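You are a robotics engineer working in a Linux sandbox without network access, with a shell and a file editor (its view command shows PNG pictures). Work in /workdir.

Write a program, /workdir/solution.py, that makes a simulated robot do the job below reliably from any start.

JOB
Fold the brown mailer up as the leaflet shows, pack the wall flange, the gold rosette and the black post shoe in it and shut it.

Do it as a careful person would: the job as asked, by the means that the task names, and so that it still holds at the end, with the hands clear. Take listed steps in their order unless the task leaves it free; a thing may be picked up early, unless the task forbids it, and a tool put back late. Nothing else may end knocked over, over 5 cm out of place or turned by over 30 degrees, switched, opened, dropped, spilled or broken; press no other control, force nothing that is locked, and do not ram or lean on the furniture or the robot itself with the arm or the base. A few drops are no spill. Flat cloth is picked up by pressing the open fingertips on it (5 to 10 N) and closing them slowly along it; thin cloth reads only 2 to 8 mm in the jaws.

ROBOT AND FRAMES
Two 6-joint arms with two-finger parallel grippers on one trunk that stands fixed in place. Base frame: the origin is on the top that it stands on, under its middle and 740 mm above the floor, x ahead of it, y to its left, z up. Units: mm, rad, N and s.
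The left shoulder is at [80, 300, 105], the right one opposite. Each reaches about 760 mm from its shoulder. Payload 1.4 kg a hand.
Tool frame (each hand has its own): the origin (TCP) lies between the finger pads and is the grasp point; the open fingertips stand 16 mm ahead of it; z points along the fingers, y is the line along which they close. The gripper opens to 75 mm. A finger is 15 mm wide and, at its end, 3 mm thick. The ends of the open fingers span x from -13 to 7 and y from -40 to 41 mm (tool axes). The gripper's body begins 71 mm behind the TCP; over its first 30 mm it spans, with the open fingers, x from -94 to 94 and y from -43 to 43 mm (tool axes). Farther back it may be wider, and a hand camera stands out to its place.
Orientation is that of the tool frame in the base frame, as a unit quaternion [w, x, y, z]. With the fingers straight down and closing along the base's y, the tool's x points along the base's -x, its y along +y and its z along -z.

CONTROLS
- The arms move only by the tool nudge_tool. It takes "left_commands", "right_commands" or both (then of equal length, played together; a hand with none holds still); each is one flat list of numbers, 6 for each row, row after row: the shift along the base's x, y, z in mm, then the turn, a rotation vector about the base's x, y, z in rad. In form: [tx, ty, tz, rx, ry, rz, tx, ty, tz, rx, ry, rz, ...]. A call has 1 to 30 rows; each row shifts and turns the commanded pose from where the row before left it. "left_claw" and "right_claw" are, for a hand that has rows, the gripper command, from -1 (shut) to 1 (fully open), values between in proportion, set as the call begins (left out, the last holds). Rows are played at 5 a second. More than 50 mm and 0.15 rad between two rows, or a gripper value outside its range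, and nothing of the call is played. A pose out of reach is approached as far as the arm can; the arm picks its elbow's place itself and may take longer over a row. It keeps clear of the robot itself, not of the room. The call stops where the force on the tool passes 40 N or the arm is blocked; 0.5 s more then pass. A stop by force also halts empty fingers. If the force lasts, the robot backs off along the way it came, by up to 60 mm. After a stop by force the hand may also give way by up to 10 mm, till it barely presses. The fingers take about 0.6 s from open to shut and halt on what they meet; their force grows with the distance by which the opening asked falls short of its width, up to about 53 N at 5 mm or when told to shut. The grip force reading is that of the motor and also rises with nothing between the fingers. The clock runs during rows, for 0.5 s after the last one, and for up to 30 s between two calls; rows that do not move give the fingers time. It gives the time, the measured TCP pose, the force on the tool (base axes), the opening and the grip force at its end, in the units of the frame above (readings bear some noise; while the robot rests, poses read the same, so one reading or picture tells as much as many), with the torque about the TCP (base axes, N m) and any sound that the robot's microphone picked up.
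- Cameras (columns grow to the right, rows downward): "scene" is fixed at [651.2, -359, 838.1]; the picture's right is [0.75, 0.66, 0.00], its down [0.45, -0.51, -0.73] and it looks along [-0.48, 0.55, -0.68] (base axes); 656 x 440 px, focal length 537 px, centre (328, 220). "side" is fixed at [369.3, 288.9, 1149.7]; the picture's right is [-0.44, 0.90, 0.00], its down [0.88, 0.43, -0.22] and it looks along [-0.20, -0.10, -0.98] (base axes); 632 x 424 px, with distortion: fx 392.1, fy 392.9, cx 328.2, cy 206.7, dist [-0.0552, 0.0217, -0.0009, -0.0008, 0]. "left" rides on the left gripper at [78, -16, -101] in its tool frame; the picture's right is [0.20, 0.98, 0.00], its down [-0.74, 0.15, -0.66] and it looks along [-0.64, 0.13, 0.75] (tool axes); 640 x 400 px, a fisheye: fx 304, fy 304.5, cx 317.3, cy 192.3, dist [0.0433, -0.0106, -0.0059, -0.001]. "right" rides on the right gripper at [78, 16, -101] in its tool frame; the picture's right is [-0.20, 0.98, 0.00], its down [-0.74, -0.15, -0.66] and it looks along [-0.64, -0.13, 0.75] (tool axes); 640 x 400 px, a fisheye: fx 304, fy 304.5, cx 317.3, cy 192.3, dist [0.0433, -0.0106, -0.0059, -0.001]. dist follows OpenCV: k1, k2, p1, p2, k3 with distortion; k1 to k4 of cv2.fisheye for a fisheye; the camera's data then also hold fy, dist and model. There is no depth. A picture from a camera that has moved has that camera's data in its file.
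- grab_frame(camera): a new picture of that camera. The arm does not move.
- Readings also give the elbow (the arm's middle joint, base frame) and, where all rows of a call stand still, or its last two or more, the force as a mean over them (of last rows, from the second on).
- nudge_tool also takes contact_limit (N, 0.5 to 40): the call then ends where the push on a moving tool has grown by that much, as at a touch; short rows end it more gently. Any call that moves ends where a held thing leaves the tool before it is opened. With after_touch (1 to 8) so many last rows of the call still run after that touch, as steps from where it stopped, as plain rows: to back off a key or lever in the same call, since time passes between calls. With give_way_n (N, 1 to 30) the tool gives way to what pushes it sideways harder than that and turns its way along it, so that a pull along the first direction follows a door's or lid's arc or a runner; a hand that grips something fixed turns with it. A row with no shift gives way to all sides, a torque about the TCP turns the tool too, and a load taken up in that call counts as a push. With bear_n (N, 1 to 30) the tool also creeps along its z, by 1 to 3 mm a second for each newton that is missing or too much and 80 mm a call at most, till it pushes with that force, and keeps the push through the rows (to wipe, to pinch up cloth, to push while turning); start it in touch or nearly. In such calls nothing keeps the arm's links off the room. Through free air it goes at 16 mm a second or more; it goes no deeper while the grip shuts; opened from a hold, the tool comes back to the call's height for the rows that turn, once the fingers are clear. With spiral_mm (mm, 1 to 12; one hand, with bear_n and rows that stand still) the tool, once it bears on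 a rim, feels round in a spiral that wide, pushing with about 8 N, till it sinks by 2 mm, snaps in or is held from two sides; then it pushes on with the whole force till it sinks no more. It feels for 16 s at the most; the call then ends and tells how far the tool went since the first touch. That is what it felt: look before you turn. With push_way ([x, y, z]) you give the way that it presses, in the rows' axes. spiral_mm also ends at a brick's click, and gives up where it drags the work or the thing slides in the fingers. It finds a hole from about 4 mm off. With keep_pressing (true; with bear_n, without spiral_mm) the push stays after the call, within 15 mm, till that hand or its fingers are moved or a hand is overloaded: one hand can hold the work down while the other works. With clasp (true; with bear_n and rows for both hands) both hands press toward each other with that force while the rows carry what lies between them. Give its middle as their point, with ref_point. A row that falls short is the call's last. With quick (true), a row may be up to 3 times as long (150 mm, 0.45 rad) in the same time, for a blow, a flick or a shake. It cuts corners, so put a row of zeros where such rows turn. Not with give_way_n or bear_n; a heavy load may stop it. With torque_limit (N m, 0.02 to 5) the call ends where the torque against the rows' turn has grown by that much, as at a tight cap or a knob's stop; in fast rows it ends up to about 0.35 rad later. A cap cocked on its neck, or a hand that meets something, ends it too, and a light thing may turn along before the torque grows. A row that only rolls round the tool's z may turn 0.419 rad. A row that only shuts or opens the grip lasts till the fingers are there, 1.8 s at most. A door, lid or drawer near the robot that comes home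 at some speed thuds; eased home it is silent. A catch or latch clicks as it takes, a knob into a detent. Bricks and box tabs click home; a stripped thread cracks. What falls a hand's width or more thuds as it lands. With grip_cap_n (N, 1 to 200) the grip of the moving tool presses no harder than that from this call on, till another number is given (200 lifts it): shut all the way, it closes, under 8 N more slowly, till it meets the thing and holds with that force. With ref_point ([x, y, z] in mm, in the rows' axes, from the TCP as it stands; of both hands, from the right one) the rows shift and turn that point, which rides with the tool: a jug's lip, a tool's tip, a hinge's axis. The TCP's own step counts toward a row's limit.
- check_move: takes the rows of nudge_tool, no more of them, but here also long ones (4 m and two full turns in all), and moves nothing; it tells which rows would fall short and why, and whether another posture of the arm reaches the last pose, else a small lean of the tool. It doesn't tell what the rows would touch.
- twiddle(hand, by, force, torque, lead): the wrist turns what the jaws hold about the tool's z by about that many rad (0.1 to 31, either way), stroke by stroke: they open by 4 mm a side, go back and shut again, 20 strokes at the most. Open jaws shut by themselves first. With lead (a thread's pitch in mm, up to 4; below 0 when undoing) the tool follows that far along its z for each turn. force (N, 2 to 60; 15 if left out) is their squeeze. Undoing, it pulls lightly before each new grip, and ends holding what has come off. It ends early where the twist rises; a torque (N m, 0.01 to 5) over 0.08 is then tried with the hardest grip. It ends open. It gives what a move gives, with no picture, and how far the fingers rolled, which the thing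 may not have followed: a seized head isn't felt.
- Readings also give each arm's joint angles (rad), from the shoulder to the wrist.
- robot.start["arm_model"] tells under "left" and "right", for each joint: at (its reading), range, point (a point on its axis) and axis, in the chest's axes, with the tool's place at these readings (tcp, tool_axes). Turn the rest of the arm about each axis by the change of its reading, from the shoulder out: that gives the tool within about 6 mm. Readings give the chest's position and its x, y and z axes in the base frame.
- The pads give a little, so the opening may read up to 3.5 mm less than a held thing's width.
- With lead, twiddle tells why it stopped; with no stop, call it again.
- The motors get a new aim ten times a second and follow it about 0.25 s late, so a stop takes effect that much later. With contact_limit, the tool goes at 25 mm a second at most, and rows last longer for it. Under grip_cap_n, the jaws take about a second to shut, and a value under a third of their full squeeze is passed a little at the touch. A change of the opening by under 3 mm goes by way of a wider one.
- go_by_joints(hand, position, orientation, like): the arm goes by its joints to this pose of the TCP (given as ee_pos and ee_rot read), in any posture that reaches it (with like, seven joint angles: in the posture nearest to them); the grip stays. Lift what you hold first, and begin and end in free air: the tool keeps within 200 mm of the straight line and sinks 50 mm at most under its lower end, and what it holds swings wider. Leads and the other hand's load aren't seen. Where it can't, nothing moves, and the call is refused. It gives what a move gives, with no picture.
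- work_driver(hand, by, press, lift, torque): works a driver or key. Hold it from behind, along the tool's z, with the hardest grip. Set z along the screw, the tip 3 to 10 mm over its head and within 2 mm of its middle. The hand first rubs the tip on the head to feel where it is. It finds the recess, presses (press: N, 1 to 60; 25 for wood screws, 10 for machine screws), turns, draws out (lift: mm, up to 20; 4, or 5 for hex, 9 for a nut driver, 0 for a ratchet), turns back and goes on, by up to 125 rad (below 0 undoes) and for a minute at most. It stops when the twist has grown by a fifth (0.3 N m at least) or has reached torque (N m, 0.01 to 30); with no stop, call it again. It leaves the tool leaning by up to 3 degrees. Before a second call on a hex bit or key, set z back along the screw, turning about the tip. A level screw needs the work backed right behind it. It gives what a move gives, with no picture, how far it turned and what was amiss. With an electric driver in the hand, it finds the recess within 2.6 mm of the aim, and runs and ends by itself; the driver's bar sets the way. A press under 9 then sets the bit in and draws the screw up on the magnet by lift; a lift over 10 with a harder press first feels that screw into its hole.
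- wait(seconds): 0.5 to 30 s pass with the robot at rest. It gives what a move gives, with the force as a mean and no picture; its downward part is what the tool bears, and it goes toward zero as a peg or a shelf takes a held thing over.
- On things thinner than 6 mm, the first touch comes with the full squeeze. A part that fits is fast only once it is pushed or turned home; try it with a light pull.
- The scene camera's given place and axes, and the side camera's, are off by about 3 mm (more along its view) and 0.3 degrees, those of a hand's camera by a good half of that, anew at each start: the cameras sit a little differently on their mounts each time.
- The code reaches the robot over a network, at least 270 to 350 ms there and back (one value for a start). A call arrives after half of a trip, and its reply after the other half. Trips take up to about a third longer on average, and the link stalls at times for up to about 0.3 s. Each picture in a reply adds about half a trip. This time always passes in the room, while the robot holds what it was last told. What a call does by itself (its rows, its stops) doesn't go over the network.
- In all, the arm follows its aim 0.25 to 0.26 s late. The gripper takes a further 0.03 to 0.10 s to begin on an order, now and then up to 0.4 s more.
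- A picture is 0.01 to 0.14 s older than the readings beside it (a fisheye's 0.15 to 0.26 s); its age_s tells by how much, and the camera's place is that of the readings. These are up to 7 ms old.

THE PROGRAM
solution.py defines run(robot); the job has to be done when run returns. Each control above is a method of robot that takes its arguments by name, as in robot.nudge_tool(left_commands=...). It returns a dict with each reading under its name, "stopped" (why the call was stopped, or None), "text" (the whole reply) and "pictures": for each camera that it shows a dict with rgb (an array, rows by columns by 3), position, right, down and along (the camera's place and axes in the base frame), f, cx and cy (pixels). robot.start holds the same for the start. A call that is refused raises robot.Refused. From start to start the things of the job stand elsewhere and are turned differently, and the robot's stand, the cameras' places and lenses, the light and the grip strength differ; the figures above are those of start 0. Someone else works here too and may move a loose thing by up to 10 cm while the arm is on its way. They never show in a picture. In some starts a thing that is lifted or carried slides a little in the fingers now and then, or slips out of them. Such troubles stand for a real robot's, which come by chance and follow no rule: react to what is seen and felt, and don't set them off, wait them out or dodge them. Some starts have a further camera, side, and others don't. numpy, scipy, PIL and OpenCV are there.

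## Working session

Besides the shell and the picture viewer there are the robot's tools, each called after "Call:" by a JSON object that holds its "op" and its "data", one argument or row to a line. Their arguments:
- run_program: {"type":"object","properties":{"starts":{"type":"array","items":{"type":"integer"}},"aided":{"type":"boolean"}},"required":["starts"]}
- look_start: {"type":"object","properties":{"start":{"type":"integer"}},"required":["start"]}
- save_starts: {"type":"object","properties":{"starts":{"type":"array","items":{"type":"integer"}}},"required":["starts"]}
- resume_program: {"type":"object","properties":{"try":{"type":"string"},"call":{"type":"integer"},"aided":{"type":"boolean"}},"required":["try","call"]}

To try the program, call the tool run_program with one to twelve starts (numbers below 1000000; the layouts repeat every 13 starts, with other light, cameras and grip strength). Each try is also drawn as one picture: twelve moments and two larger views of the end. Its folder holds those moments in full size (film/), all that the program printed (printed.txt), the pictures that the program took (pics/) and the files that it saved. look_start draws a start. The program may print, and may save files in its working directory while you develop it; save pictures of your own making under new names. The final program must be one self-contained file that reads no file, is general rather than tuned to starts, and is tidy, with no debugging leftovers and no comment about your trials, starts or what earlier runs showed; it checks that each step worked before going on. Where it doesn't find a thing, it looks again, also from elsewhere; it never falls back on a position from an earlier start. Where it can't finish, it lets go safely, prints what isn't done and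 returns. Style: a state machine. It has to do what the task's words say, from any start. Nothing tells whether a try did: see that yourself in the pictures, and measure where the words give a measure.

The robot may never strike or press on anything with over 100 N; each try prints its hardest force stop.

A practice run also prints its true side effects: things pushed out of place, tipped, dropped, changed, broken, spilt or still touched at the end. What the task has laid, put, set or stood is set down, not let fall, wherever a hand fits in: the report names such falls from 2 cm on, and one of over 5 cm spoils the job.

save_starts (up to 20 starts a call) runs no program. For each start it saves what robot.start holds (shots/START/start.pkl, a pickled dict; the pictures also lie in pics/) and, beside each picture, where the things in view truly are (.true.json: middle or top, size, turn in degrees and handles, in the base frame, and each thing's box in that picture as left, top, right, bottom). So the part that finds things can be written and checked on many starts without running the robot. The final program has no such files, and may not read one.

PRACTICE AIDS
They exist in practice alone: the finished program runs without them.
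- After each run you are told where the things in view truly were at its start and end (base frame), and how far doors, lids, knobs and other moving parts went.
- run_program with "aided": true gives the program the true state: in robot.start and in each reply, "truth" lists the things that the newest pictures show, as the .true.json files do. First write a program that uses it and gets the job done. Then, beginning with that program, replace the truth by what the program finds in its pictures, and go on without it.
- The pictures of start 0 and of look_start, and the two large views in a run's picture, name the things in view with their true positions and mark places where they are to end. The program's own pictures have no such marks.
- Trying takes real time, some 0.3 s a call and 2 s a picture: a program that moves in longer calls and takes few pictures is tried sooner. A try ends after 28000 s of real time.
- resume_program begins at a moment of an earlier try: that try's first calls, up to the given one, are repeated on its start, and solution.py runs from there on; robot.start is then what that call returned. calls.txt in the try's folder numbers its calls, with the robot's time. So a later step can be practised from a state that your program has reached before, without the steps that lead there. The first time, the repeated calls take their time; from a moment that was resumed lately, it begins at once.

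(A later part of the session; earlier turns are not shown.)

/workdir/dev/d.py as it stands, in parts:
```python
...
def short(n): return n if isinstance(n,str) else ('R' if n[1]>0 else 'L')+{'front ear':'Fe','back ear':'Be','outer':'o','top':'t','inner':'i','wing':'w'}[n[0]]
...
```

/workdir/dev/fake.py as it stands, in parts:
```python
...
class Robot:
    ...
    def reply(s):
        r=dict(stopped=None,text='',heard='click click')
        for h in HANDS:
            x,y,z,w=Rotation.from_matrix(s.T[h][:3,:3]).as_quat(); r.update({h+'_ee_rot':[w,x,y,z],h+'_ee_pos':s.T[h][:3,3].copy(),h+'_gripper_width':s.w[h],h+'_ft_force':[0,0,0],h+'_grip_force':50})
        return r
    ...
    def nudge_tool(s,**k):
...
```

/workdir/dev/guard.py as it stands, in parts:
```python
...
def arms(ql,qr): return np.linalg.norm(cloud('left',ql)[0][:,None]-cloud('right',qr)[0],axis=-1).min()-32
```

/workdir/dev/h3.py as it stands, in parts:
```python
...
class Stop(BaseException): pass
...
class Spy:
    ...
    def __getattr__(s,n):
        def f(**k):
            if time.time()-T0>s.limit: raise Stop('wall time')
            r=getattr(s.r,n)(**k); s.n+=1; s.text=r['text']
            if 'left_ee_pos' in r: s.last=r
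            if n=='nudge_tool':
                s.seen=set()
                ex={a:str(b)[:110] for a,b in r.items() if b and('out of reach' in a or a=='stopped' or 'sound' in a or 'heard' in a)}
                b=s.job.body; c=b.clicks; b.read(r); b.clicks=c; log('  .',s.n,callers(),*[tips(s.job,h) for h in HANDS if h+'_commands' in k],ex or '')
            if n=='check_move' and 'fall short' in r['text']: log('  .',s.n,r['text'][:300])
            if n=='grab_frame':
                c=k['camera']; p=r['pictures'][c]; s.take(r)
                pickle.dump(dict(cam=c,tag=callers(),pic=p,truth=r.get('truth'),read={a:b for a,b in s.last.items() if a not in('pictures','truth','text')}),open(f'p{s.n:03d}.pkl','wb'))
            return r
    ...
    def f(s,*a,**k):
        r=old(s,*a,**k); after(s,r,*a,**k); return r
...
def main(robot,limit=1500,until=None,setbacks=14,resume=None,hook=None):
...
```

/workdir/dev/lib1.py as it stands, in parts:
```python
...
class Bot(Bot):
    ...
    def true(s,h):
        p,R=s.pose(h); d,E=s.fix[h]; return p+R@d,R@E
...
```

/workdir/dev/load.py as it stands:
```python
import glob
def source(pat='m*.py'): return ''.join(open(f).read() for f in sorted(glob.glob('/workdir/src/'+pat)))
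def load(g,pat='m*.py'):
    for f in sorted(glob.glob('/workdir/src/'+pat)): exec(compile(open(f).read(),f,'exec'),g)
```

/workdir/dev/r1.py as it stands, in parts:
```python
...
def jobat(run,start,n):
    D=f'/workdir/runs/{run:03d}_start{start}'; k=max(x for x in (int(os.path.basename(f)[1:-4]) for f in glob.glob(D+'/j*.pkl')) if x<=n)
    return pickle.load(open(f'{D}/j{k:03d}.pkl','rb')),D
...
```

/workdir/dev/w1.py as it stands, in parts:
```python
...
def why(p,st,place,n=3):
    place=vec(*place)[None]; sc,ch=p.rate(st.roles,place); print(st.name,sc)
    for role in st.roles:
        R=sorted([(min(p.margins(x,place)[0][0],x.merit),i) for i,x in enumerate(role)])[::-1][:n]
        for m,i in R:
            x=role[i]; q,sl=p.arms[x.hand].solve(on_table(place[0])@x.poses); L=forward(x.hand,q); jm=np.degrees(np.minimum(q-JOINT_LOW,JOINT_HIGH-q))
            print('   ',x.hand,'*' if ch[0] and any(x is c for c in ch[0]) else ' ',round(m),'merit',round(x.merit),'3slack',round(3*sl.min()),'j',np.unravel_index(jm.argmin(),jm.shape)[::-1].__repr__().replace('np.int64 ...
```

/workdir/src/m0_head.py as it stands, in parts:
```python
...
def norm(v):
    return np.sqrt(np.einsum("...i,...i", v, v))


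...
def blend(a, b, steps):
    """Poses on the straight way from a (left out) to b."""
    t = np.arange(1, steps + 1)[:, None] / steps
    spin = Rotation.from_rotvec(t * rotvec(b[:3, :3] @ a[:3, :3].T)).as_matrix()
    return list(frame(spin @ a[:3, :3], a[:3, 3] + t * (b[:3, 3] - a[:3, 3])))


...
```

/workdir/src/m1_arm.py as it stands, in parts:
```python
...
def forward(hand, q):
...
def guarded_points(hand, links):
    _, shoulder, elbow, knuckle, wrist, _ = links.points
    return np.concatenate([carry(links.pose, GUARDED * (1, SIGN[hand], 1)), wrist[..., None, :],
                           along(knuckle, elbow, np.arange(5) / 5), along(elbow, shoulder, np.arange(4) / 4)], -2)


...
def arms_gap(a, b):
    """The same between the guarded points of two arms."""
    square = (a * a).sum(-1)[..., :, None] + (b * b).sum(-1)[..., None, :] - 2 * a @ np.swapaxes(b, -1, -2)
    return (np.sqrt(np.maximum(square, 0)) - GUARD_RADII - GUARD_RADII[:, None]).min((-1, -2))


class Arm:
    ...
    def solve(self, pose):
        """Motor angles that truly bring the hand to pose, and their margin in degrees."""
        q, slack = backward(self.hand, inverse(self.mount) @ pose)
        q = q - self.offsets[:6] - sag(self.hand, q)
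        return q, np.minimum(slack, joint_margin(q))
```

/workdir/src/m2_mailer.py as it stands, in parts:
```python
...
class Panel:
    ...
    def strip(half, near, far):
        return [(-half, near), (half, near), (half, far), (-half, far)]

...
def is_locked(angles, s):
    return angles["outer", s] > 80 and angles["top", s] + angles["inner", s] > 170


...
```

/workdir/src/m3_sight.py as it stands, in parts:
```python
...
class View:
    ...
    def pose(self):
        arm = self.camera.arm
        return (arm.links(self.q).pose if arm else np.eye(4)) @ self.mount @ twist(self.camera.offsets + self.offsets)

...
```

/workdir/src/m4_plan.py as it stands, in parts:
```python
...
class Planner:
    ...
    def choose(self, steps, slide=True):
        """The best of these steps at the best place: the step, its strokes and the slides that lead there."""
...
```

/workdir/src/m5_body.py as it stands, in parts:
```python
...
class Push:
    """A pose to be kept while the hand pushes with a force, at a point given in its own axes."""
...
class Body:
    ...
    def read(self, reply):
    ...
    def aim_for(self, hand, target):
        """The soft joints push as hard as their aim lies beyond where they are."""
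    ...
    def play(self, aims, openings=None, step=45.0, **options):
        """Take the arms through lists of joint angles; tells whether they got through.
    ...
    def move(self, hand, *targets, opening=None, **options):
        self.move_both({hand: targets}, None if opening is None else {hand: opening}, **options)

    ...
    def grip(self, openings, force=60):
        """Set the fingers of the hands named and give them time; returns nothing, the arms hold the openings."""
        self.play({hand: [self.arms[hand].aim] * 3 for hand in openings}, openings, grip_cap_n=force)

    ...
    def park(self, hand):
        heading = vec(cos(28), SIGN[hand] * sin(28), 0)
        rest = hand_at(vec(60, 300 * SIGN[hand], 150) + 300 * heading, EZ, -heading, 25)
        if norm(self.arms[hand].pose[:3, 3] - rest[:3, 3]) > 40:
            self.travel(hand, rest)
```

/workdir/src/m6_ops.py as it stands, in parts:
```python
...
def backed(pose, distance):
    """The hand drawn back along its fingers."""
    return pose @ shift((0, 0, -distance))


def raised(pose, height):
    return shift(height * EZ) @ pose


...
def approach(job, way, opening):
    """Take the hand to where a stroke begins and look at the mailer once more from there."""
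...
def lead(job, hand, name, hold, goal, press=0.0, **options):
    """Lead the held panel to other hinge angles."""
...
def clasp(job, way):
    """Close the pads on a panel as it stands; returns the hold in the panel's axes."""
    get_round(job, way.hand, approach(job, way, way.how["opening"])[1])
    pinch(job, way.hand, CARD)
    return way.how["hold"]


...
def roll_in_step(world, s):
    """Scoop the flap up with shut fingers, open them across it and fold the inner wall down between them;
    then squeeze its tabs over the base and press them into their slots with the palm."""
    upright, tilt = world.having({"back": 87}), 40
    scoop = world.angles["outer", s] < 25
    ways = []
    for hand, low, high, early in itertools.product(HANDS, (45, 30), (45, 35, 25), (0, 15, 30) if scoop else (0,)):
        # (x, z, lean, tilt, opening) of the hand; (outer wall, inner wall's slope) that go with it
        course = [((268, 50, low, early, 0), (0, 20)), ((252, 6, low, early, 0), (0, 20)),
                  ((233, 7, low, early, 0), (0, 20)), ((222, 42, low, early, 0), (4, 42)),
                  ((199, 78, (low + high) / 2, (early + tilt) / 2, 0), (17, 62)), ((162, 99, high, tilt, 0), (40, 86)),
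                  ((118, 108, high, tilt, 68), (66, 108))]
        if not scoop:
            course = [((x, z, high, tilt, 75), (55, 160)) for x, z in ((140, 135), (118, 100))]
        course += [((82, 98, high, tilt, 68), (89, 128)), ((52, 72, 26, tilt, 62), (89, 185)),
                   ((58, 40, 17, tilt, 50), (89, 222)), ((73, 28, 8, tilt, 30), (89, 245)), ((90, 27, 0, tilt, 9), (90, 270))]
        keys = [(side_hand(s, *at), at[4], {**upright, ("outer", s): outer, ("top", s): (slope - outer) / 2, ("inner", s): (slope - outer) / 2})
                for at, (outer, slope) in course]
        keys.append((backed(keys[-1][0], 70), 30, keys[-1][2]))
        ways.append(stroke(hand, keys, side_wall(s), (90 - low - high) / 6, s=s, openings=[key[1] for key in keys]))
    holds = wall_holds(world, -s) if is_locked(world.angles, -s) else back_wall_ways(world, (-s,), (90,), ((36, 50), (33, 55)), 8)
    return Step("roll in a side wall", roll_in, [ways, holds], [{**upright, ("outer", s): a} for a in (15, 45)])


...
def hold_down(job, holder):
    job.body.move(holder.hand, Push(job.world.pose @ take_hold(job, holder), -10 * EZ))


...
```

```bash
cd /workdir; cat solution.py; cat dev/d.py | head -60; cat dev/tr.py; python3 dev/ov.py 77 | cut -c1-1500
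```

```text
import sys; sys.path.insert(0,'/workdir/dev')
import h3
def run(robot): h3.main(robot,limit=1560,setbacks=6)
"""offline data helpers"""
import sys,os,pickle,glob,time,json
sys.path.insert(0,'/workdir/dev')
from load import load
load(globals())
np.set_printoptions(precision=1,suppress=True,linewidth=200)
NAMES={'front wall':'front','back wall':'back','lid':'lid','tuck flap':'tuck'}
for w,s in (('left',-1),('right',1)):
    for a,b in (('front ear','front ear'),('back ear','back ear'),('outer wall','outer'),('wall top','top'),('inner wall','inner'),('lid wing','wing')): NAMES[w+' '+a]=(b,s)
def short(n): return n if isinstance(n,str) else ('R' if n[1]>0 else 'L')+{'front ear':'Fe','back ear':'Be','outer':'o','top':'t','inner':'i','wing':'w'}[n[0]]
def fmt(a,seen=None): return ' '.join(f"{short(n)}={v:.0f}{'' if seen is None or n in seen else '?'}" for n,v in a.items() if abs(v)>1)
def note(w,T):
    seen=set()
    for t in T:
        n=NAMES.get(t['name'].replace('brown mailer ',''))
        if n: w.angles[n]=t['now']; seen.add(n)
        if t['name'] in PARTS: w.parts[t['name']]=vec(*t['centre'][:2],t['foot_top_z'][0])
        if t['name']=='brown mailer': w.place=vec(*t['centre'][:2],t['yaw']); seen.add('base')
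        if t['name']=='order board': w.board=on_table([*t['centre'][:2],t['yaw']])
    return seen
def armsof(read,cal=None):
    arms={h:Arm(h) for h in HANDS}
    for hand,arm in arms.items():
        w,x,y,z=read[hand+"_ee_rot"]; tcp=frame(Rotation.from_quat([x,y,z,w]).as_matrix(),read[hand+"_ee_pos"])
        arm.q=arm.aim=backward(hand,tcp@TCP_TO_TIPS)[0]; arm.opening=read[hand+"_gripper_width"]
        if cal: arm.offsets=cal[hand].copy()
    return arms
def shot(n):
    s=pickle.load(open(f'/workdir/shots/{n}/start.pkl','rb')); w=World()
    for f in glob.glob(f'/workdir/shots/{n}/pics/*.true.json'): note(w,json.load(open(f))['things'])
    arms=armsof(s); V={}
    for c,p in s['pictures'].items(): V[c]=View(Camera(c,arms.get(c)),p,arms); V[c].rgb=p['rgb']
    return w,V,arms
def draw(v,place,angles,sc=2,slack=1,spheres=False,label=''):
    im=cv2.resize(v.rgb[:,:,::-1],None,fx=sc,fy=sc,interpolation=cv2.INTER_CUBIC)
    e=Edges(v,place,angles); s=e.support(slack)/e.weights
    for p,t,sd,x in zip(e.pixels,e.tangents,e.side,s):
        c=((0,255,0) if sd else (255,255,0)) if x>.2 else ((0,0,255) if sd else (255,0,255))
        a,b=((p+.5+k*t)*sc-.5 for k in(-1,1)); cv2.line(im,tuple((a*16).astype(int)),tuple((b*16).astype(int)),c,1,cv2.LINE_AA,4)
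    if spheres:
        for c,r in zip(*v.blockers): cv2.circle(im,tuple((v.pixels(c)*sc).astype(int)),int(r/norm(c)*v.focal[0]*sc),(255,128,0),1)
    cv2.putText(im,label,(5,20),0,.6,(255,255,255),2)
    return im
def sheet(ims,cols,out='/workdir/v/a.png',scale=1):
    H,W=max(i.shape[0] for i in ims),max(i.shape[1] for i in ims)
    ims=[np.pad(i,((0,H-i.shape[0]),(0,W-i.shape[1]),(0,0))) for i in ims]; ims+=[ims[0]*0]*(-len(ims)%cols)
    M=np.vstack([np.hstack(ims[i:i+cols]) for i in range(0,len(ims),cols)])
    cv2.imwrite(out,M if scale==1 else cv2.resize(M,None,fx=scale,fy=scale,interpolation=cv2.INTER_AREA))
def runviews(d,cal=None,sel=None):
    """views of a run, with shared cameras and arms; each has .n .tag .truth"""
    arms={h:Arm(h) for h in HANDS}; cams={}; V=[]
    if cal:
        for h in HANDS: arms[h].offsets=cal[h].copy()
    for f in sorted(glob.glob(d+'/p[0-9]*.pkl'),key=lambda f:int(os.path.basename(f)[1:-4])):
        n=int(os.path.basename(f)[1:-4])
        if sel and not sel(n): continue
        p=pickle.load(open(f,'rb'))
        for h,a in armsof(p['read']).items(): arms[h].q=a.q; arms[h].opening=a.opening
        c=cams.setdefault(p['cam'],Camera(p['cam'],arms.get(p['cam'])))
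        if cal and 'cam'+p['cam'] in cal: c.offsets=cal['cam'+p['cam']].copy()
"""true hinge angles in a run's pictures: tr.py run start from to"""
from d import *
def truth(run,s,a,b):
    for f in sorted(glob.glob(f'/workdir/runs/{run:03d}_start{s}/p[0-9]*.pkl')):
        n=int(os.path.basename(f)[1:-4])
        if a<=n<=b:
            p=pickle.load(open(f,'rb')); w=World(); seen=note(w,p['truth'] or []); yield n,p,w,seen
if __name__=='__main__':
    for n,p,w,seen in truth(*map(int,sys.argv[1:5])): print(n,p['cam'][:2],w.place if 'base' in seen else '',fmt({k:v for k,v in w.angles.items() if k in seen}))
[11] |SURV |FIND |FLAP 50:priseRBe/l27 68:priseLBe/l25 86:creasRBe/r15 105r>(176,111,-37) 118:prisefront/l27 138:prisefront/l27 155r>(177,141,-38) 169:creasfront/l17 **the card is not between the pads.** 184r>(141,255,-37) front=35/30! 198l>(141,255,11) 213:creasfront/l18 230r>(213,56,71) 244r>(195,-4,70) 257:creasfront/l20 277r>(177,72,-26) 292r>(123,6,-86) 305:creasRBe/l19 326:creasLBe/l17 343:creasLBe/r16 |BACK 362:raiseLBe/l14 |STAT 385l>(204,8,-109) |EARS 398:frontRFe/r20 424:frontRFe/r9 452:priseLi/l18 Li=14/19! 470l>(201,36,-122) 483:frontLFe/l22 510:frontLFe/l16 537r>(203,165,-73) Li=13/19! 553:priseRi/l17 |SIDE 571l>(224,105,-76) 584:roll_/r10 616l>(220,-21,-99) 630:roll_/l14 **the tabs did not click home.** 677:roll_/l14 |STAT |PACK 707:pack/r25 727:pack/r25 745:pack/r22 STOP wall time END 751 PACK t1613 wall1564 cpu207 setbacks 2 rss245

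[12] |SURV |FIND |FLAP 45:priseLBe/r27 62:priseLBe/r27 79:priseRBe/r23 96:creasLBe/l17 114l>(186,-104,-146) 127:prisefront/r27 145:prisefront/r27 LBe=57/61! 162:creasfront/r17 179l>(186,-64,-146) 195:creasfront/r21 213l>(128,2,-86) 227:creasRBe/r17 245:creasRBe/l19 264:creasLBe/r15 |BACK 282:raiseLBe/l15 **the stroke is out of reach.** 292:raiseRBe/r13 |STAT 315l>(225,0,-90) |EARS 329:frontLFe/l13 354:frontLFe/l17 381:priseRi/r17 399l>(185,-67,-54) 413:frontRFe/r23 437:frontRFe/r16 464l>(204,32,-114) 478:priseLi/l20 Li=13/19! |SIDE 495l>(240,50,-91) 508:roll_/r15 Li=15/19! 545:roll_/l8 |STAT 584l>(225,0,-90) |PACK 598:pack/r23 618:pack/r24 636:pack/r21 |LID_ 654:lid_ftuck/l13 685:lid_fRw/r9 716:lid_fLw/l11 STOP wall time END 727 LID_FLAPS t1597 wall1566 cpu213 setbacks 1 rss244

[13] |SURV |FIND |FLAP 44:prisefront/l27 61:creasfront/l15 78l>(185,-102,-153) 92:creasfront/r21 111:priseLBe/r25 **the fingertip missed the flap's edge.** 125:priseLBe/r21 142r>(129,-12,-94) 155:priseRBe/l27 175:creasLBe/l17 192:creasLBe/r19 211:creasRBe/r17 228:creasRBe/l18 |BACK 247:raiseLBe/l15 |STAT 269l>(225,0,-90) |EARS 282:frontRFe/r15 308:frontRFe/r18 333:priseLi/l15 351:frontLFe/l13 376:frontLFe/l20 401:priseRi/r17 Ri=15/19! |SIDE 420:roll_/l15 453:roll_/r14 **the tabs did not click home.** 501:roll_/r13 **the tabs did not click home.** 551:roll_/r10 **the tabs did not click home.** 601l>(236,75,-100) 615:roll_/r15 **a move was stopped.** uF632 uF634 uF639 uF641 uF647 uF649 **the mailer can no longer be made out. Not done: rolling in t** END 651 SIDE_WALLS t1384 wall1415 cpu196 setbacks 5 rss282

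[15] |SURV |FIND |FLAP 43:prisefront/r22 61:creasfront/r17 78l>(191,-135,-151) 93:creasfront/r21 111:priseLBe/r22 **the fingertip missed the flap's edge.** 125:priseLBe/r22 **the fingertip missed the flap's edge.** 139:priseLBe/r19 **the fingertip missed the flap's edge.** 153:priseLBe/r19 **the fingertip missed the flap's edge.** 167:priseLBe/r19 **the fingertip missed the flap's edge.** 181r>(136,-12,-90) 194r>(120,-14,-92) 207:priseLBe/r27 224:priseLBe/r27 241:creasLBe/l21 259:priseRBe/r21 277:creasLBe/r19 296l>(123,16,-92) 311:creasRBe/r17 329:creasRBe/l19 |BACK 348:raiseLBe/l19 |STAT 370r>(225,0,-90) |EARS 384:frontRFe/r13 409:frontRFe/r19 447:priseLi/l18 465:frontLFe/l13 490:frontLFe/l20 515:priseRi/r15 F40@522 **a move was stopped.** Ri=-6/1! 532:priseRi/r15 |SIDE 549:roll_/r15 587:roll_/l12 |STAT |PACK 617:pack/l23 637:pack/l22 656:pack/l24 |LID_ 675:lid_ftuck/l13 708:lid_fRw/r10 STOP wall time END 736 LID_FLAPS t1552 wall1560 cpu235 setbacks 6 rss245

[20] |SURV |FIND |FLAP 45:priseLBe/r27 62:creasLBe/l15 81l>(152,-115,-127) 94:prisefront/r23 112:prisefront/r22 129l>(168,-117,-139) 143l>(176,-85,-148) 156:creasfront/r17 174l>(181,-54,-147) 189:creasfront/r17 207l>(127,4,-87) 221:priseRBe/l27 240:creasRBe/r18 258:creasRBe/l19 277:creasLBe/r17 |BACK 296:raiseLBe/l15 |STAT 317r>(225,0,-90) |EARS 331:frontLFe/l13 355:frontLFe/l19 380:priseRi/r16 Ri=14/19! 398:frontRFe/r13 425:frontRFe/r17 452:priseLi/l14 Li=15/19! |SIDE 470:roll_/r13 506:roll_/l13 |STAT |PACK 536:pack/r22 **the wall flange is not where it was.** 547:pack/r20 565:pack/r26 583:pack/r23 |LID_ 602:lid_ftuck/l10 636:lid_fRw/r7 668l>(222,2,-78) 682:lid_fLw/l7 |WING 711:bringRw/r16 |TUCK 730:tuck_/l25 STOP wall time END 745 TUCK t1622 wall1561 cpu199 setbacks 1 rss258

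[3] |SURV |FIND |FLAP 43:prisefront/l27 60:creasfront/l13 77l>(218,125,82) 90:creasfront/l20 112l>(126,-5,-87) 126:priseRBe/l27 146:priseLBe/r23 164:creasLBe/l20 182:creasLBe/r18 201:creasRBe/r17 218:creasRBe/l18 |BACK 237:raiseRBe/r18 |STAT 260l>(225,0,-90) |EARS 274:frontLFe/l15 301:frontLFe/l17 326:priseRi/r16 Ri=14/19! 344:frontRFe/r13 369:frontRFe/r17 396:priseLi/l15 Li=15/19! |SIDE 414:roll_/l14 **a move was stopped.** F40@441 F40@443 uF450 uF452 uF458 uF467 front=81/89! back=99/84! lid=8/1! tuck=-4/-0! Lo=2/90! Lt=-1/87! Li=15/93! |EARS 467r>(234,-174,97) **the arm was stopped on its way.** uF474 uF476 uF480 uF482 uF487 uF489 **the mailer can no longer be made out. Not done: folding in t** END 491 EARS t1109 wall1157 cpu190 setbacks 2 rss258

[5] |SURV |FIND |FLAP 45:prisefront/r22 64:creasfront/r17 **the card is not between the pads.** 78:creasfront/r15 **the card is not between the pads.** 92:creasfront/l11 110l>(178,-114,-155) 124:creasfront/r20 144:priseLBe/r21 F40@150 **a move was stopped.** 160r>(121,9,-96) 173:priseRBe/l27 191:priseLBe/r23 209:creasRBe/r18 226:creasRBe/l18 245:creasLBe/l17 262:creasLBe/r19 |BACK 282:raiseLBe/l19 |STAT 306r>(225,0,-90) |EARS 321:frontRFe/r18 348:frontRFe/r20 376:priseLi/l16 394:frontLFe/l13 419:frontLFe/l18 446:priseRi/r16 **a move was stopped.** Ri=13/18! |SIDE 468:roll_/r13 **the stroke is out of reach.** 492:roll_/l12 **the stroke is out of reach.** 517:roll_/r12 **the stroke is out of reach.** **too much went wrong in rolling in the side walls. Not done: ** END 534 SIDE_WALLS t1117 wall1109 cpu166 setbacks 7 rss241
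```

```bash
cd /workdir; cat > dev/x1.py <<'E'
import h3,os
from d import *
import d
log=h3.log
def T(j,s,tag=''):
    for c in('side','scene'):
        j.body.robot.grab_frame(camera=c)
    a=h3.S.true.angles; f=lambda n:f"{short(n)}={a[n]:.0f}{'' if n in h3.S.seen else '?'}"
    log('  T',h3.S.n,tag,*[f(n) for n in [('outer',s),('top',s),('inner',s),('front ear',s),('back ear',s),'front','back',('outer',-s),('top',-s),('inner',-s)]],h3.S.true.place)
def begin(j,keep=-2):
    w=j.world; step,ways,legs=j.body.planner.choose([roll_in_step(w,s) for s in(1,-1) if not is_locked(w.angles,s)],slide=False)
    way,holder=ways; body=j.body; hand=way.hand; s=way.how['s']; openings=way.how['openings']
    body.park(OTHER[holder.hand]); T(j,s,'start')
    if "name" in holder.how: lead(j, holder.hand, holder.how["name"], clasp(j, holder), {"back": 88.5}, press=6)
    else: hold_down(j,holder)
    poses=approach(j,way,openings[0])
    legs=list(zip(openings[1:],[blend(a,b,4) for a,b in zip(poses,poses[1:-1])]))[:-1]
    for opening,alike in itertools.groupby(legs,key=lambda leg:leg[0]):
        body.move(hand,*[p for _,leg in alike for p in leg],opening=opening*(opening>10),step=20,grip_cap_n=60); T(j,s,f'o{opening}')
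    return way,holder,poses,s
def A(j):
    way,holder,poses,s=begin(j); body=j.body; hand=way.hand; astride=poses[-2]
    body.move(hand,*blend(poses[-3],astride,4),opening=0,step=20,grip_cap_n=60); T(j,s,'shut')
    body.move(hand, *[raised(astride, -2)] * 3, opening=15); body.grip({hand:0},12); T(j,s,'light')
    for f in(27,33,38):
        body.play({hand:[body.aim_for(hand,Push(raised(astride,-9),-f*EZ,(13,0,-87)))]*5},step=10); T(j,s,f'press{f}')
    for o in(11,13,16,20):
        body.grip({hand:o}); T(j,s,f'open{o}')
    raise h3.Stop('end')
def probe(j):
    body=j.body; way,holder,poses,s=begin(j); hand=way.hand
    body.move(hand,*blend(poses[-3],poses[-2],4),opening=0,step=20,grip_cap_n=60)
    body.move(hand,backed(poses[-2],90),opening=30)
    r=body.robot; arm=body.arms[hand]
    def go(rows):
        x=r.nudge_tool(**{hand+'_commands':[v for row in rows for v in list(row)+[0,0,0]]}); body.read(x); log('  X',x[hand+'_ee_pos'],x['text'][:400].replace('\n',' '))
    go([(0,0,40),(0,0,0)]); p0=np.array(body.reply[hand+'_ee_pos'])
    go([(0,-20*SIGN[hand],0)]*14); go([(0,0,0)]*3); go([(0,30*SIGN[hand],0),(0,0,0)]); go([(0,30*SIGN[hand],0),(0,0,0)])
    raise h3.Stop('end')
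def hook(j):
    start=int(os.getcwd().split('start')[-1].split('_')[0]); (probe if start==3 else globals()[open('/workdir/dev/variant').read().strip()])(j)
E
echo A > dev/variant
cat > solution.py <<'E'
import sys; sys.path.insert(0,'/workdir/dev')
import h3,x1
def run(robot): h3.main(robot,limit=600,resume={13:(77,453),3:(77,414)},hook=x1.hook)
E
./R -c "import x1" ; ls runs/077_start13 | grep -v pkl
```

```text
calls.txt
film
film.png
log.txt
pics
printed.txt
solution.py
```

Call:
{"op": "resume_program", "data": {
  "try": "077_start13",
  "call": 453,
  "aided": true
}}

```text
start 13: the program crashed; ended at 990 s after 0 calls; force stops 0; side effects: none; picture: runs/078_start13/film.png
truly, at the start (base frame, mm): brown mailer middle [130.0, 130.0, 2.0], turned 99.0 degrees; wall flange middle [129.0, 461.0, 24.0], turned 5.0 degrees; brown mailer inside top [126.0, 130.0, 3.0], turned 99.0 degrees; gold rosette middle [122.0, 546.0, 24.0], turned 5.0 degrees; black post shoe middle [115.0, 631.0, 23.0], turned 5.0 degrees; brown mailer right front ear middle [200.0, 264.0, 2.0], turned to -0.0 degrees (shut 90.0, open 0.0); brown mailer front wall middle [221.0, 145.0, 2.0], turned to 0.0 degrees (shut 90.0, open 0.0); brown mailer right outer wall middle [108.0, 262.0, 2.0], turned to -0.0 degrees (shut 90.0, open 0.0); brown mailer right wall top middle [102.0, 301.0, 2.0], turned to 0.0 degrees (shut 90.0, open 0.0); brown mailer right inner wall middle [96.0, 339.0, 2.0], turned to 0.0 degrees (shut 90.0, open 0.0); brown mailer left front ear middle [239.0, 27.0, 2.0], turned to -0.0 degrees (shut 90.0, open 0.0); brown mailer left inner wall middle [165.0, -78.0, 2.0], turned to 0.0 degrees (shut 90.0, open 0.0); brown mailer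 left wall top middle [159.0, -40.0, 2.0], turned to 0.0 degrees (shut 90.0, open 0.0); order board middle [122.0, 546.0, 8.0], turned 5.0 degrees; brown mailer right back ear middle [21.0, 234.0, 2.0], turned to 0.0 degrees (shut 90.0, open 0.0); brown mailer left outer wall middle [152.0, -2.0, 2.0], turned to -0.0 degrees (shut 90.0, open 0.0)
truly, at the end (base frame, mm): brown mailer middle [220.0, 5.0, 2.0], turned -87.0 degrees; wall flange middle [129.0, 461.0, 24.0], turned 5.0 degrees; brown mailer inside top [224.0, 5.0, 3.0], turned -87.0 degrees; gold rosette middle [122.0, 546.0, 24.0], turned 5.0 degrees; black post shoe middle [115.0, 631.0, 23.0], turned 5.0 degrees; brown mailer right front ear middle [193.0, -93.0, 37.0], turned to 87.6 degrees (shut 90.0, open 0.0); brown mailer right back ear middle [262.0, -88.0, 39.0], turned to 89.5 degrees (shut 90.0, open 0.0); brown mailer right outer wall middle [228.0, -129.0, 2.0], turned to 0.1 degrees (shut 90.0, open 0.0); brown mailer right lid wing middle [299.0, -104.0, 126.0], turned to 0.7 degrees (shut 90.0, open 0.0); brown mailer right wall top middle [231.0, -167.0, 2.0], turned to -0.7 degrees (shut 90.0, open 0.0); brown mailer front wall middle [162.0, 2.0, 37.0], turned to 87.7 degrees (shut 90.0, open 0.0); brown mailer back wall middle [281.0, 9.0, 37.0], turned to 82.9 degrees (shut 90.0, open 0.0); brown mailer right inner wall middle [233.0, -204.0, 13.0], turned to 19.1 degrees (shut 90.0, open 0.0); brown mailer lid middle [292.0, 9.0, 127.0], turned to -0.1 degrees (shut 90.0, open 0.0); brown mailer tuck flap middle [303.0, 10.0, 213.0], turned to -0.0 degrees (shut 90.0, open 0.0); brown mailer left lid wing middle [285.0, 123.0, 126.0], turned to 0.5 degrees (shut 90.0, open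 0.0)
truly, parts that move: brown mailer right front ear turns from 90 (shut) to 0 (open) degrees: -0 at the start, -47.2 to 149.9 on the way, 87.6 at the end; brown mailer front wall turns from 90 (shut) to 0 (open) degrees: 0 at the start, 0 to 153.4 on the way, 87.7 at the end; brown mailer right outer wall turns from 90 (shut) to 0 (open) degrees: -0 at the start, -0.3 to 0.5 on the way, 0.1 at the end; brown mailer right wall top turns from 90 (shut) to 0 (open) degrees: 0 at the start, -0.8 to 1.8 on the way, -0.7 at the end; brown mailer right inner wall turns from 90 (shut) to 0 (open) degrees: 0 at the start, 0 to 41.2 on the way, 19.1 at the end; brown mailer left front ear turns from 90 (shut) to 0 (open) degrees: -0 at the start, -47.2 to 149.2 on the way, 89.5 at the end; brown mailer left inner wall turns from 90 (shut) to 0 (open) degrees: 0 at the start, -0.2 to 139.7 on the way, 97.9 at the end; brown mailer left wall top turns from 90 (shut) to 0 (open) degrees: 0 at the start, -0.9 to 81.7 on the way, 81.5 at the end
Traceback (most recent call last):
  File "solution.py", line 3, in run
    def run(robot): h3.main(robot,limit=600,resume={13:(77,453),3:(77,414)},hook=x1.hook)
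                    ~~~~~~~^^^^^^^^^^^^^^^^^^^^^^^^^^^^^^^^^^^^^^^^^^^^^^^^^^^^^^^^^^^^^^
  File "/workdir/dev/h3.py", line 87, in main
    if 'arm_model' in robot.start: j=J(S)
                                     ~^^^
  File "/workdir/src/m7_job.py", line 31, in __init__
    self.eyes = Eyes(self.body, self.world)
                ~~~~^^^^^^^^^^^^^^^^^^^^^^^
  File "/workdir/src/m5_eyes.py", line 19, in __init__
    self.mounts = {hand: View(self.cameras[hand], pictures[hand], body.arms).mount for hand in HANDS}
                              ~~~~~~~~~~~~^^^^^^
KeyError: 'left'
```

```bash
cd /workdir; d=$(ls -d runs/* | tail -1); echo $d; cut -c1-200 $d/log.txt
```

```text
runs/078_start13
```

```bash
cd /workdir; sed -i "s/if 'arm_model' in robot.start: j=J(S)/if robot.start['time_s']<1: j=J(S)/" dev/h3.py; cat > last <<'E'
#!/bin/bash
cd /workdir; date; d=$(ls -d runs/* | tail -1); echo $d; cut -c1-${W:-200} $d/log.txt
E
chmod +x last
```

```text
(no output)
```

Call:
{"op": "resume_program", "data": {
  "try": "077_start13",
  "call": 453,
  "aided": true
}}

```text
start 13: the program crashed; ended at 990 s after 0 calls; force stops 0; side effects: none; picture: runs/079_start13/film.png
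truly, at the start (base frame, mm): brown mailer middle [130.0, 130.0, 2.0], turned 99.0 degrees; wall flange middle [129.0, 461.0, 24.0], turned 5.0 degrees; brown mailer inside top [126.0, 130.0, 3.0], turned 99.0 degrees; gold rosette middle [122.0, 546.0, 24.0], turned 5.0 degrees; black post shoe middle [115.0, 631.0, 23.0], turned 5.0 degrees; brown mailer right front ear middle [200.0, 264.0, 2.0], turned to -0.0 degrees (shut 90.0, open 0.0); brown mailer front wall middle [221.0, 145.0, 2.0], turned to 0.0 degrees (shut 90.0, open 0.0); brown mailer right outer wall middle [108.0, 262.0, 2.0], turned to -0.0 degrees (shut 90.0, open 0.0); brown mailer right wall top middle [102.0, 301.0, 2.0], turned to 0.0 degrees (shut 90.0, open 0.0); brown mailer right inner wall middle [96.0, 339.0, 2.0], turned to 0.0 degrees (shut 90.0, open 0.0); brown mailer left front ear middle [239.0, 27.0, 2.0], turned to -0.0 degrees (shut 90.0, open 0.0); brown mailer left inner wall middle [165.0, -78.0, 2.0], turned to 0.0 degrees (shut 90.0, open 0.0); brown mailer left wall top middle [159.0, -40.0, 2.0], turned to 0.0 degrees (shut 90.0, open 0.0); order board middle [122.0, 546.0, 8.0], turned 5.0 degrees; brown mailer right back ear middle [21.0, 234.0, 2.0], turned to 0.0 degrees (shut 90.0, open 0.0); brown mailer left outer wall middle [152.0, -2.0, 2.0], turned to -0.0 degrees (shut 90.0, open 0.0)
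truly, at the end (base frame, mm): brown mailer middle [220.0, 5.0, 2.0], turned -87.0 degrees; wall flange middle [129.0, 461.0, 24.0], turned 5.0 degrees; brown mailer inside top [224.0, 5.0, 3.0], turned -87.0 degrees; gold rosette middle [122.0, 546.0, 24.0], turned 5.0 degrees; black post shoe middle [115.0, 631.0, 23.0], turned 5.0 degrees; brown mailer right front ear middle [193.0, -93.0, 37.0], turned to 87.6 degrees (shut 90.0, open 0.0); brown mailer right back ear middle [262.0, -88.0, 39.0], turned to 89.5 degrees (shut 90.0, open 0.0); brown mailer right outer wall middle [228.0, -129.0, 2.0], turned to 0.1 degrees (shut 90.0, open 0.0); brown mailer right lid wing middle [299.0, -104.0, 126.0], turned to 0.7 degrees (shut 90.0, open 0.0); brown mailer right wall top middle [231.0, -167.0, 2.0], turned to -0.7 degrees (shut 90.0, open 0.0); brown mailer front wall middle [162.0, 2.0, 37.0], turned to 87.7 degrees (shut 90.0, open 0.0); brown mailer back wall middle [281.0, 9.0, 37.0], turned to 82.9 degrees (shut 90.0, open 0.0); brown mailer right inner wall middle [233.0, -204.0, 13.0], turned to 19.1 degrees (shut 90.0, open 0.0); brown mailer lid middle [292.0, 9.0, 127.0], turned to -0.1 degrees (shut 90.0, open 0.0); brown mailer tuck flap middle [303.0, 10.0, 213.0], turned to -0.0 degrees (shut 90.0, open 0.0); brown mailer left lid wing middle [285.0, 123.0, 126.0], turned to 0.5 degrees (shut 90.0, open 0.0)
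truly, parts that move: brown mailer right front ear turns from 90 (shut) to 0 (open) degrees: -0 at the start, -0 to 87.6 on the way, 87.6 at the end; brown mailer front wall turns from 90 (shut) to 0 (open) degrees: 0 at the start, 0 to 87.7 on the way, 87.7 at the end; brown mailer right outer wall turns from 90 (shut) to 0 (open) degrees: -0 at the start, -0 to 0.1 on the way, 0.1 at the end; brown mailer right wall top turns from 90 (shut) to 0 (open) degrees: 0 at the start, -0.7 to 0 on the way, -0.7 at the end; brown mailer right inner wall turns from 90 (shut) to 0 (open) degrees: 0 at the start, 0 to 19.1 on the way, 19.1 at the end; brown mailer left front ear turns from 90 (shut) to 0 (open) degrees: -0 at the start, -0 to -0 on the way, -0 at the end; brown mailer left inner wall turns from 90 (shut) to 0 (open) degrees: 0 at the start, 0 to 0 on the way, 0 at the end; brown mailer left wall top turns from 90 (shut) to 0 (open) degrees: 0 at the start, 0 to 0 on the way, 0 at the end
Traceback (most recent call last):
  File "solution.py", line 3, in run
    def run(robot): h3.main(robot,limit=600,resume={13:(77,453),3:(77,414)},hook=x1.hook)
                    ~~~~~~~^^^^^^^^^^^^^^^^^^^^^^^^^^^^^^^^^^^^^^^^^^^^^^^^^^^^^^^^^^^^^^
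  File "/workdir/dev/h3.py", line 89, in main
    f=resume[start]; f=glob.glob(f'/workdir/runs/{f[0]:03d}_*')[0]+f'/j{f[1]:03d}.pkl'; j=pickle.load(open(f,'rb')); j.body.robot=S; S.n=resume[start][1]; S.last=j.body.reply; j.old=None; j.setbacks=0; j.visits.clear()
                                                                                                      ~~~~^^^^^^^^
FileNotFoundError: [Errno 2] No such file or directory: '/workdir/runs/077_start3/j453.pkl'
```

```bash
cd /workdir; ./last
```

```text
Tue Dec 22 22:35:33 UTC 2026
runs/079_start13
```

```bash
cd /workdir; sed -i "s|f=glob.glob(f'/workdir/runs/{f\[0\]:03d}_\*')\[0\]+f'/j|f=f'/workdir/runs/{f[0]:03d}_start{start}/j|" dev/h3.py; grep -n "resume\[start\]" dev/h3.py | cut -c1-150; ./R -c "
import h3,pickle
j=pickle.load(open('/workdir/runs/077_start13/j453.pkl','rb')); print(j.state,j.world.place)"; rm -f log.txt
```

```text
89:        f=resume[start]; f=f'/workdir/runs/{f[0]:03d}_start{start}/j{f[1]:03d}.pkl'; j=pickle.load(open(f,'rb')); j.body.robot=S; S.n=resume[start]
State.SIDE_WALLS [214.2   2.1 -86.4]
```

Call:
{"op": "resume_program", "data": {
  "try": "077_start13",
  "call": 453,
  "aided": true
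}}

```text
start 13: the program ran to its end; ended at 1060 s after 56 calls; force stops 0; side effects: fittings box right side is still touched; fittings box left side is still touched; fittings box left inner is still touched; fittings box right roll is still touched; picture: runs/080_start13/film.png
truly, at the start (base frame, mm): brown mailer middle [130.0, 130.0, 2.0], turned 99.0 degrees; wall flange middle [129.0, 461.0, 24.0], turned 5.0 degrees; brown mailer inside top [126.0, 130.0, 3.0], turned 99.0 degrees; gold rosette middle [122.0, 546.0, 24.0], turned 5.0 degrees; black post shoe middle [115.0, 631.0, 23.0], turned 5.0 degrees; brown mailer right front ear middle [200.0, 264.0, 2.0], turned to -0.0 degrees (shut 90.0, open 0.0); brown mailer front wall middle [221.0, 145.0, 2.0], turned to 0.0 degrees (shut 90.0, open 0.0); brown mailer right outer wall middle [108.0, 262.0, 2.0], turned to -0.0 degrees (shut 90.0, open 0.0); brown mailer right wall top middle [102.0, 301.0, 2.0], turned to 0.0 degrees (shut 90.0, open 0.0); brown mailer right inner wall middle [96.0, 339.0, 2.0], turned to 0.0 degrees (shut 90.0, open 0.0); brown mailer left front ear middle [239.0, 27.0, 2.0], turned to -0.0 degrees (shut 90.0, open 0.0); brown mailer left inner wall middle [165.0, -78.0, 2.0], turned to 0.0 degrees (shut 90.0, open 0.0); brown mailer left wall top middle [159.0, -40.0, 2.0], turned to 0.0 degrees (shut 90.0, open 0.0); order board middle [122.0, 546.0, 8.0], turned 5.0 degrees; brown mailer right back ear middle [21.0, 234.0, 2.0], turned to 0.0 degrees (shut 90.0, open 0.0); brown mailer left outer wall middle [152.0, -2.0, 2.0], turned to -0.0 degrees (shut 90.0, open 0.0)
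truly, at the end (base frame, mm): brown mailer middle [220.0, 7.0, 2.0], turned -86.0 degrees; wall flange middle [129.0, 461.0, 24.0], turned 5.0 degrees; brown mailer inside top [224.0, 7.0, 3.0], turned -86.0 degrees; gold rosette middle [122.0, 546.0, 24.0], turned 5.0 degrees; black post shoe middle [115.0, 631.0, 23.0], turned 5.0 degrees; brown mailer right inner wall middle [226.0, -85.0, 38.0], turned to 90.3 degrees (shut 90.0, open 0.0); brown mailer right outer wall middle [226.0, -92.0, 37.0], turned to 89.5 degrees (shut 90.0, open 0.0); brown mailer left front ear middle [181.0, 99.0, 37.0], turned to 89.5 degrees (shut 90.0, open 0.0); brown mailer right back ear middle [261.0, -86.0, 38.0], turned to 89.4 degrees (shut 90.0, open 0.0); brown mailer left wall top middle [214.0, 102.0, 73.0], turned to 80.8 degrees (shut 90.0, open 0.0); brown mailer left inner wall middle [214.0, 98.0, 39.0], turned to 99.5 degrees (shut 90.0, open 0.0); brown mailer left outer wall middle [214.0, 105.0, 37.0], turned to 89.7 degrees (shut 90.0, open 0.0); brown mailer right front ear middle [193.0, -90.0, 37.0], turned to 89.5 degrees (shut 90.0, open 0.0); brown mailer right wall top middle [226.0, -89.0, 73.0], turned to 89.7 degrees (shut 90.0, open 0.0); brown mailer front wall middle [162.0, 3.0, 37.0], turned to 87.7 degrees (shut 90.0, open 0.0); brown mailer back wall middle [280.0, 10.0, 37.0], turned to 83.9 degrees (shut 90.0, open 0.0)
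truly, parts that move: brown mailer right front ear turns from 90 (shut) to 0 (open) degrees: -0 at the start, -0 to 90.1 on the way, 89.5 at the end; brown mailer front wall turns from 90 (shut) to 0 (open) degrees: 0 at the start, 0 to 87.7 on the way, 87.7 at the end; brown mailer right outer wall turns from 90 (shut) to 0 (open) degrees: -0 at the start, -0 to 90.4 on the way, 89.5 at the end; brown mailer right wall top turns from 90 (shut) to 0 (open) degrees: 0 at the start, -0.7 to 89.8 on the way, 89.7 at the end; brown mailer right inner wall turns from 90 (shut) to 0 (open) degrees: 0 at the start, 0 to 132.6 on the way, 90.3 at the end; brown mailer left front ear turns from 90 (shut) to 0 (open) degrees: -0 at the start, -0 to 89.5 on the way, 89.5 at the end; brown mailer left inner wall turns from 90 (shut) to 0 (open) degrees: 0 at the start, 0 to 99.5 on the way, 99.5 at the end; brown mailer left wall top turns from 90 (shut) to 0 (open) degrees: 0 at the start, 0 to 81.5 on the way, 80.8 at the end
```

```bash
cd /workdir; ./last
```

```text
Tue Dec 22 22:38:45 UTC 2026
runs/080_start13
  . 454 travel<park R (439,90,149.0)(459,77,148.9) u(-.22,-.37,.90) F(-1,-2,-2) w24.2 g0 
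  T 456 start Ro=0? Rt=-1? Ri=19 RFe=88? RBe=90? front=88 back=83 Lo=90 Lt=82 Li=98 [220.   5. -87.]
  . 457 travel<approach L (-114,-30,86.4)(-78,-29,86.7) u(-.00,-.35,.94) F(-1,-1,0) w36.0 g0 
  u 458 le ok  249/271  left  0.2s
  . 460 get_round<take_hold L (-114,-16,44.8)(-78,-15,44.9) u(.00,-.35,.94) F(-1,0,0) w36.0 g0 
  . 461 pinch<take_hold L (-100,-16,43.2)(-92,-16,43.2) u(-.00,-.35,.94) F(1,-0,-0) w8.7 g24 
  . 462 pinch<take_hold L (-101,-16,43.2)(-92,-16,43.2) u(-.00,-.35,.94) F(-1,-0,0) w8.7 g37 
  . 463 hold_down L (-100,-17,42.6)(-91,-17,42.6) u(-.00,-.34,.94) F(2,1,11) w8.7 g38 
  . 464 travel<approach R (270,40,50.6)(270,40,50.4) u(.71,-.01,.70) F(1,2,-0) w0.3 g40 
  u 465 ri ok  177/163  left  0.1s
  . 467  R (166,22,100.5)(166,22,100.3) u(.53,-.66,.53) F(3,0,1) w0.3 g40 
  T 469 o0 Ro=41 Rt=11 Ri=38 RFe=88? RBe=89 front=88 back=83? Lo=90 Lt=81 Li=99 [220.   6. -86.]
  . 470  R (82,19,104.8)(129,20,56.3) u(.55,-.66,.51) F(2,-0,2) w67.5 g0 
  T 472 o68 Ro=90 Rt=10 Ri=34 RFe=90 RBe=90 front=88? back=83? Lo=90 Lt=81 Li=99 [220.   6. -86.]
  . 473  R (51,24,82.7)(105,25,53.9) u(.34,-.68,.65) F(0,-0,3) w61.9 g1 
  T 475 o62 Ro=90 Rt=25 Ri=67 RFe=90 RBe=90 front=88? back=83? Lo=90 Lt=81 Li=99 [220.   6. -86.]
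  . 476  R (57,23,46.1)(104,23,30.3) u(.24,-.67,.70) F(2,0,1) w49.7 g1 
  T 478 o50 Ro=90 Rt=22 Ri=110 RFe=90 RBe=90 front=88? back=83 Lo=90 Lt=81 Li=99 [220.   7. -86.]
  . 479  R (73,23,32.1)(103,23,27.4) u(.12,-.67,.74) F(2,-0,3) w30.4 g1 
  T 481 o30 Ro=90 Rt=22 Ri=133 RFe=90 RBe=90 front=88? back=83 Lo=90 Lt=81 Li=99 [221.   7. -86.]
  . 482  R (93,21,27.6)(102,21,27.6) u(.00,-.66,.75) F(0,2,0) w8.2 g53 
  T 484 shut Ro=90 Rt=58 Ri=121 RFe=90 RBe=90 front=88 back=83? Lo=90 Lt=81 Li=99 [220.   7. -86.]
  . 485  R (87,22,27.3)(102,22,27.2) u(.01,-.66,.75) F(1,1,2) w15.1 g1 
  . 486  R (93,21,27.2)(102,21,27.2) u(-.01,-.66,.75) F(2,1,3) w9.2 g10 
  T 488 light Ro=90 Rt=59 Ri=120 RFe=90 RBe=90 front=88 back=83? Lo=90 Lt=81 Li=99 [220.   7. -86.]
  . 489  R (98,19,16.7)(107,19,17.0) u(-.03,-.66,.75) F(-0,-2,22) w9.1 g9 
  T 491 press27 Ro=90 Rt=64 Ri=116 RFe=90 RBe=90 front=88 back=83? Lo=90 Lt=81 Li=100 [220.   7. -86.]
  . 492  R (98,19,15.2)(108,19,15.6) u(-.03,-.66,.75) F(-0,-1,26) w9.2 g9 
  T 494 press33 Ro=90 Rt=70 Ri=110 RFe=90 RBe=90 front=88 back=83? Lo=90 Lt=81 Li=100 [220.   7. -86.]
  . 495  R (99,18,14.0)(108,18,14.4) u(-.03,-.66,.75) F(0,-3,35) w9.5 g9 
  T 497 press38 Ro=90 Rt=79 Ri=102 RFe=90 RBe=90 front=88 back=83? Lo=90 Lt=81 Li=100 [220.   7. -86.]
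  . 498  R (97,18,12.8)(108,18,13.2) u(-.03,-.66,.75) F(-1,-1,31) w11.1 g0 {'heard': 'click, click'}
  T 500 open11 Ro=90 Rt=87 Ri=93 RFe=90 RBe=90 front=88 back=83? Lo=90 Lt=81 Li=100 [220.   7. -86.]
  . 501  R (95,18,12.4)(108,18,12.7) u(-.03,-.66,.76) F(-0,1,30) w12.6 g0 
  T 503 open13 Ro=90 Rt=89 Ri=91 RFe=90 RBe=90 front=88 back=83? Lo=90 Lt=81 Li=100 [220.   7. -86.]
  . 504  R (93,18,11.9)(108,18,12.3) u(-.02,-.65,.76) F(-2,0,31) w15.4 g0 
  T 506 open16 Ro=90 Rt=90 Ri=90 RFe=90 RBe=90 front=88 back=83? Lo=90 Lt=81 Li=100 [220.   7. -86.]
  . 507  R (88,18,11.8)(108,18,12.0) u(-.01,-.65,.76) F(-3,-1,32) w20.2 g0 
  T 509 open20 Ro=90 Rt=90 Ri=90 RFe=90 RBe=89 front=88 back=83? Lo=90 Lt=81 Li=100 [220.   7. -86.]
STOP end
END 509 SIDE_WALLS t1058 wall92 cpu4 setbacks 0 rss226
```

```bash
cd /workdir; cat > dev/g1.py <<'E'
from r1 import *
for s,n in((3,414),(5,468),(5,492),(5,517),(13,420),(20,470),(15,549),(12,508),(11,584),(13,615),(12,545)):
    j,D=jobat(77,s,n); w=j.world
    step,ways,legs=j.body.planner.choose([roll_in_step(w,k) for k in(1,-1) if not is_locked(w.angles,k)],slide=False)
    if not ways: continue
    a,b=ways; P=lambda x:guarded_points(x.hand,forward(x.hand,j.body.arms[x.hand].solve(w.pose@x.poses)[0]))
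    A,B=P(a),P(b)[-1]; g=arms_gap(A,B[None]); D2=norm(A[-1][:,None]-B[None])-GUARD_RADII-GUARD_RADII[:,None]; D3=norm(A[-2][:,None]-B[None])-GUARD_RADII-GUARD_RADII[:,None]
    print(s,n,w.place.round(),a.hand,g[-6:].round(),np.unravel_index(D3.argmin(),D3.shape),np.unravel_index(D2.argmin(),D2.shape),{k:v for k,v in b.how.items() if k in('lean','up')},b.poses[-1][:3,0].round(1))
E
./R dev/g1.py 2>&1 | sed 's/np.int64//g'; grep -h "fall short" runs/077_start{5,12}/log.txt | cut -c1-330; W=330 ./L 77 13 620 626
```

```text
3 414 [216.  -1. -89.] left [62. 34. 15. -0. -6. 23.] ((7), (7)) ((7), (7)) {'lean': 52, 'up': 50} [ 0.  -0.6 -0.8]
5 468 [216.   6. -91.] right [ 48.  33.  12.  -8. -16.  18.] ((7), (7)) ((1), (6)) {'lean': 52, 'up': 50} [-0.  -0.6 -0.8]
5 492 [218.   6. -90.] left [55. 26. 12. -1. -3. 13.] ((7), (7)) ((7), (7)) {'lean': 52, 'up': 50} [ 0.  -0.6 -0.8]
5 517 [218.  10. -90.] right [ 45.  33.  12.  -9. -16.  17.] ((7), (7)) ((1), (6)) {'lean': 52, 'up': 50} [-0.  -0.6 -0.8]
13 420 [218.   3. -89.] left [79. 41. 27. 17. 13. 15.] ((7), (7)) ((7), (7)) {'lean': 52, 'up': 50} [ 0.  -0.6 -0.8]
20 470 [218.  -1. -89.] right [66. 46. 29. 12.  2. 35.] ((7), (7)) ((7), (7)) {'lean': 52, 'up': 50} [-0.  -0.6 -0.8]
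15 549 [219.   1. -90.] right [62. 28. 23.  7. -0. 24.] ((7), (7)) ((7), (7)) {'lean': 52, 'up': 50} [-0.  -0.6 -0.8]
12 508 [242.  48. -92.] right [65. 36. 13.  2. -0. 15.] ((7), (7)) ((7), (7)) {'lean': 52, 'up': 50} [-0.  -0.6 -0.8]
11 584 [225. 110. -75.] right [77. 48. 26. 15. 11. 21.] ((7), (7)) ((7), (7)) {'lean': 44, 'up': 50} [-0.  -0.7 -0.7]
13 615 [ 235.   74. -100.] right [64. 37. 31. 13.  4. 33.] ((7), (7)) ((7), (7)) {} [ 0.  -0.6 -0.8]
12 545 [239.  49. -94.] left [59. 30. 19.  3. -4. 24.] ((7), (7)) ((7), (7)) {} [ 0.  -0.6 -0.8]
  . 481 right hand would fall short: row 13 (row 13: the arm would meet the other arm; short by 73.0 mm and 0.035 rad; another posture of the arm reaches the last pose)
  . 505 left hand would fall short: row 13 (row 13: the arm would meet the other arm; short by 63.0 mm and 0.0 rad; another posture of the arm reaches the last pose)
  . 528 right hand would fall short: row 13 (row 13: the arm would meet the other arm; short by 70.0 mm and 0.035 rad; another posture of the arm reaches the last pose)
  . 286 left hand would fall short: row 5, 6 (row 5: the arm would meet the robot's body; short by 6.0 mm and 0.017 rad; no clear posture reaches the last pose from here; it does with the tool turned by [-0.192, 0.0, -0.175] rad about the base axes)
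--- /workdir/runs/077_start13
  . 620 pinch<take_hold L (-98,9,43.8)(-89,9,43.7) u(-.00,-.76,.65) F(-1,-0,0) w9.4 g9 
  . 621 pinch<take_hold L (-98,9,44.1)(-90,9,44.0) u(-.00,-.76,.65) F(-0,-0,0) w8.7 g37 
  . 622 hold_down<roll_in L (-100,8,42.9)(-91,8,42.9) u(-.00,-.76,.65) F(1,-1,6) w8.8 g38 {'left hand out of reach, approached as far as the arm can': "row 1 (row 1: the arm would meet the robot's body; short by 7.0 mm and 0.035 rad)"}
!! 622 Setback in rolling in the side walls: a move was stopped.
  . 623 withdraw<unwind L (-89,27,61.1)(-80,27,61.4) u(-.02,-.81,.58) F(-1,-1,-1) w8.8 g39 
  . 624 withdraw<unwind L (-98,28,63.8)(-68,28,64.9) u(-.02,-.82,.57) F(0,1,0) w29.8 g0 
  . 625 back_off<withdraw L (-83,52,134.8)(-53,52,137.7) u(-.04,-.88,.48) F(-1,-0,-1) w29.8 g0 {'heard': 'thud'}
```

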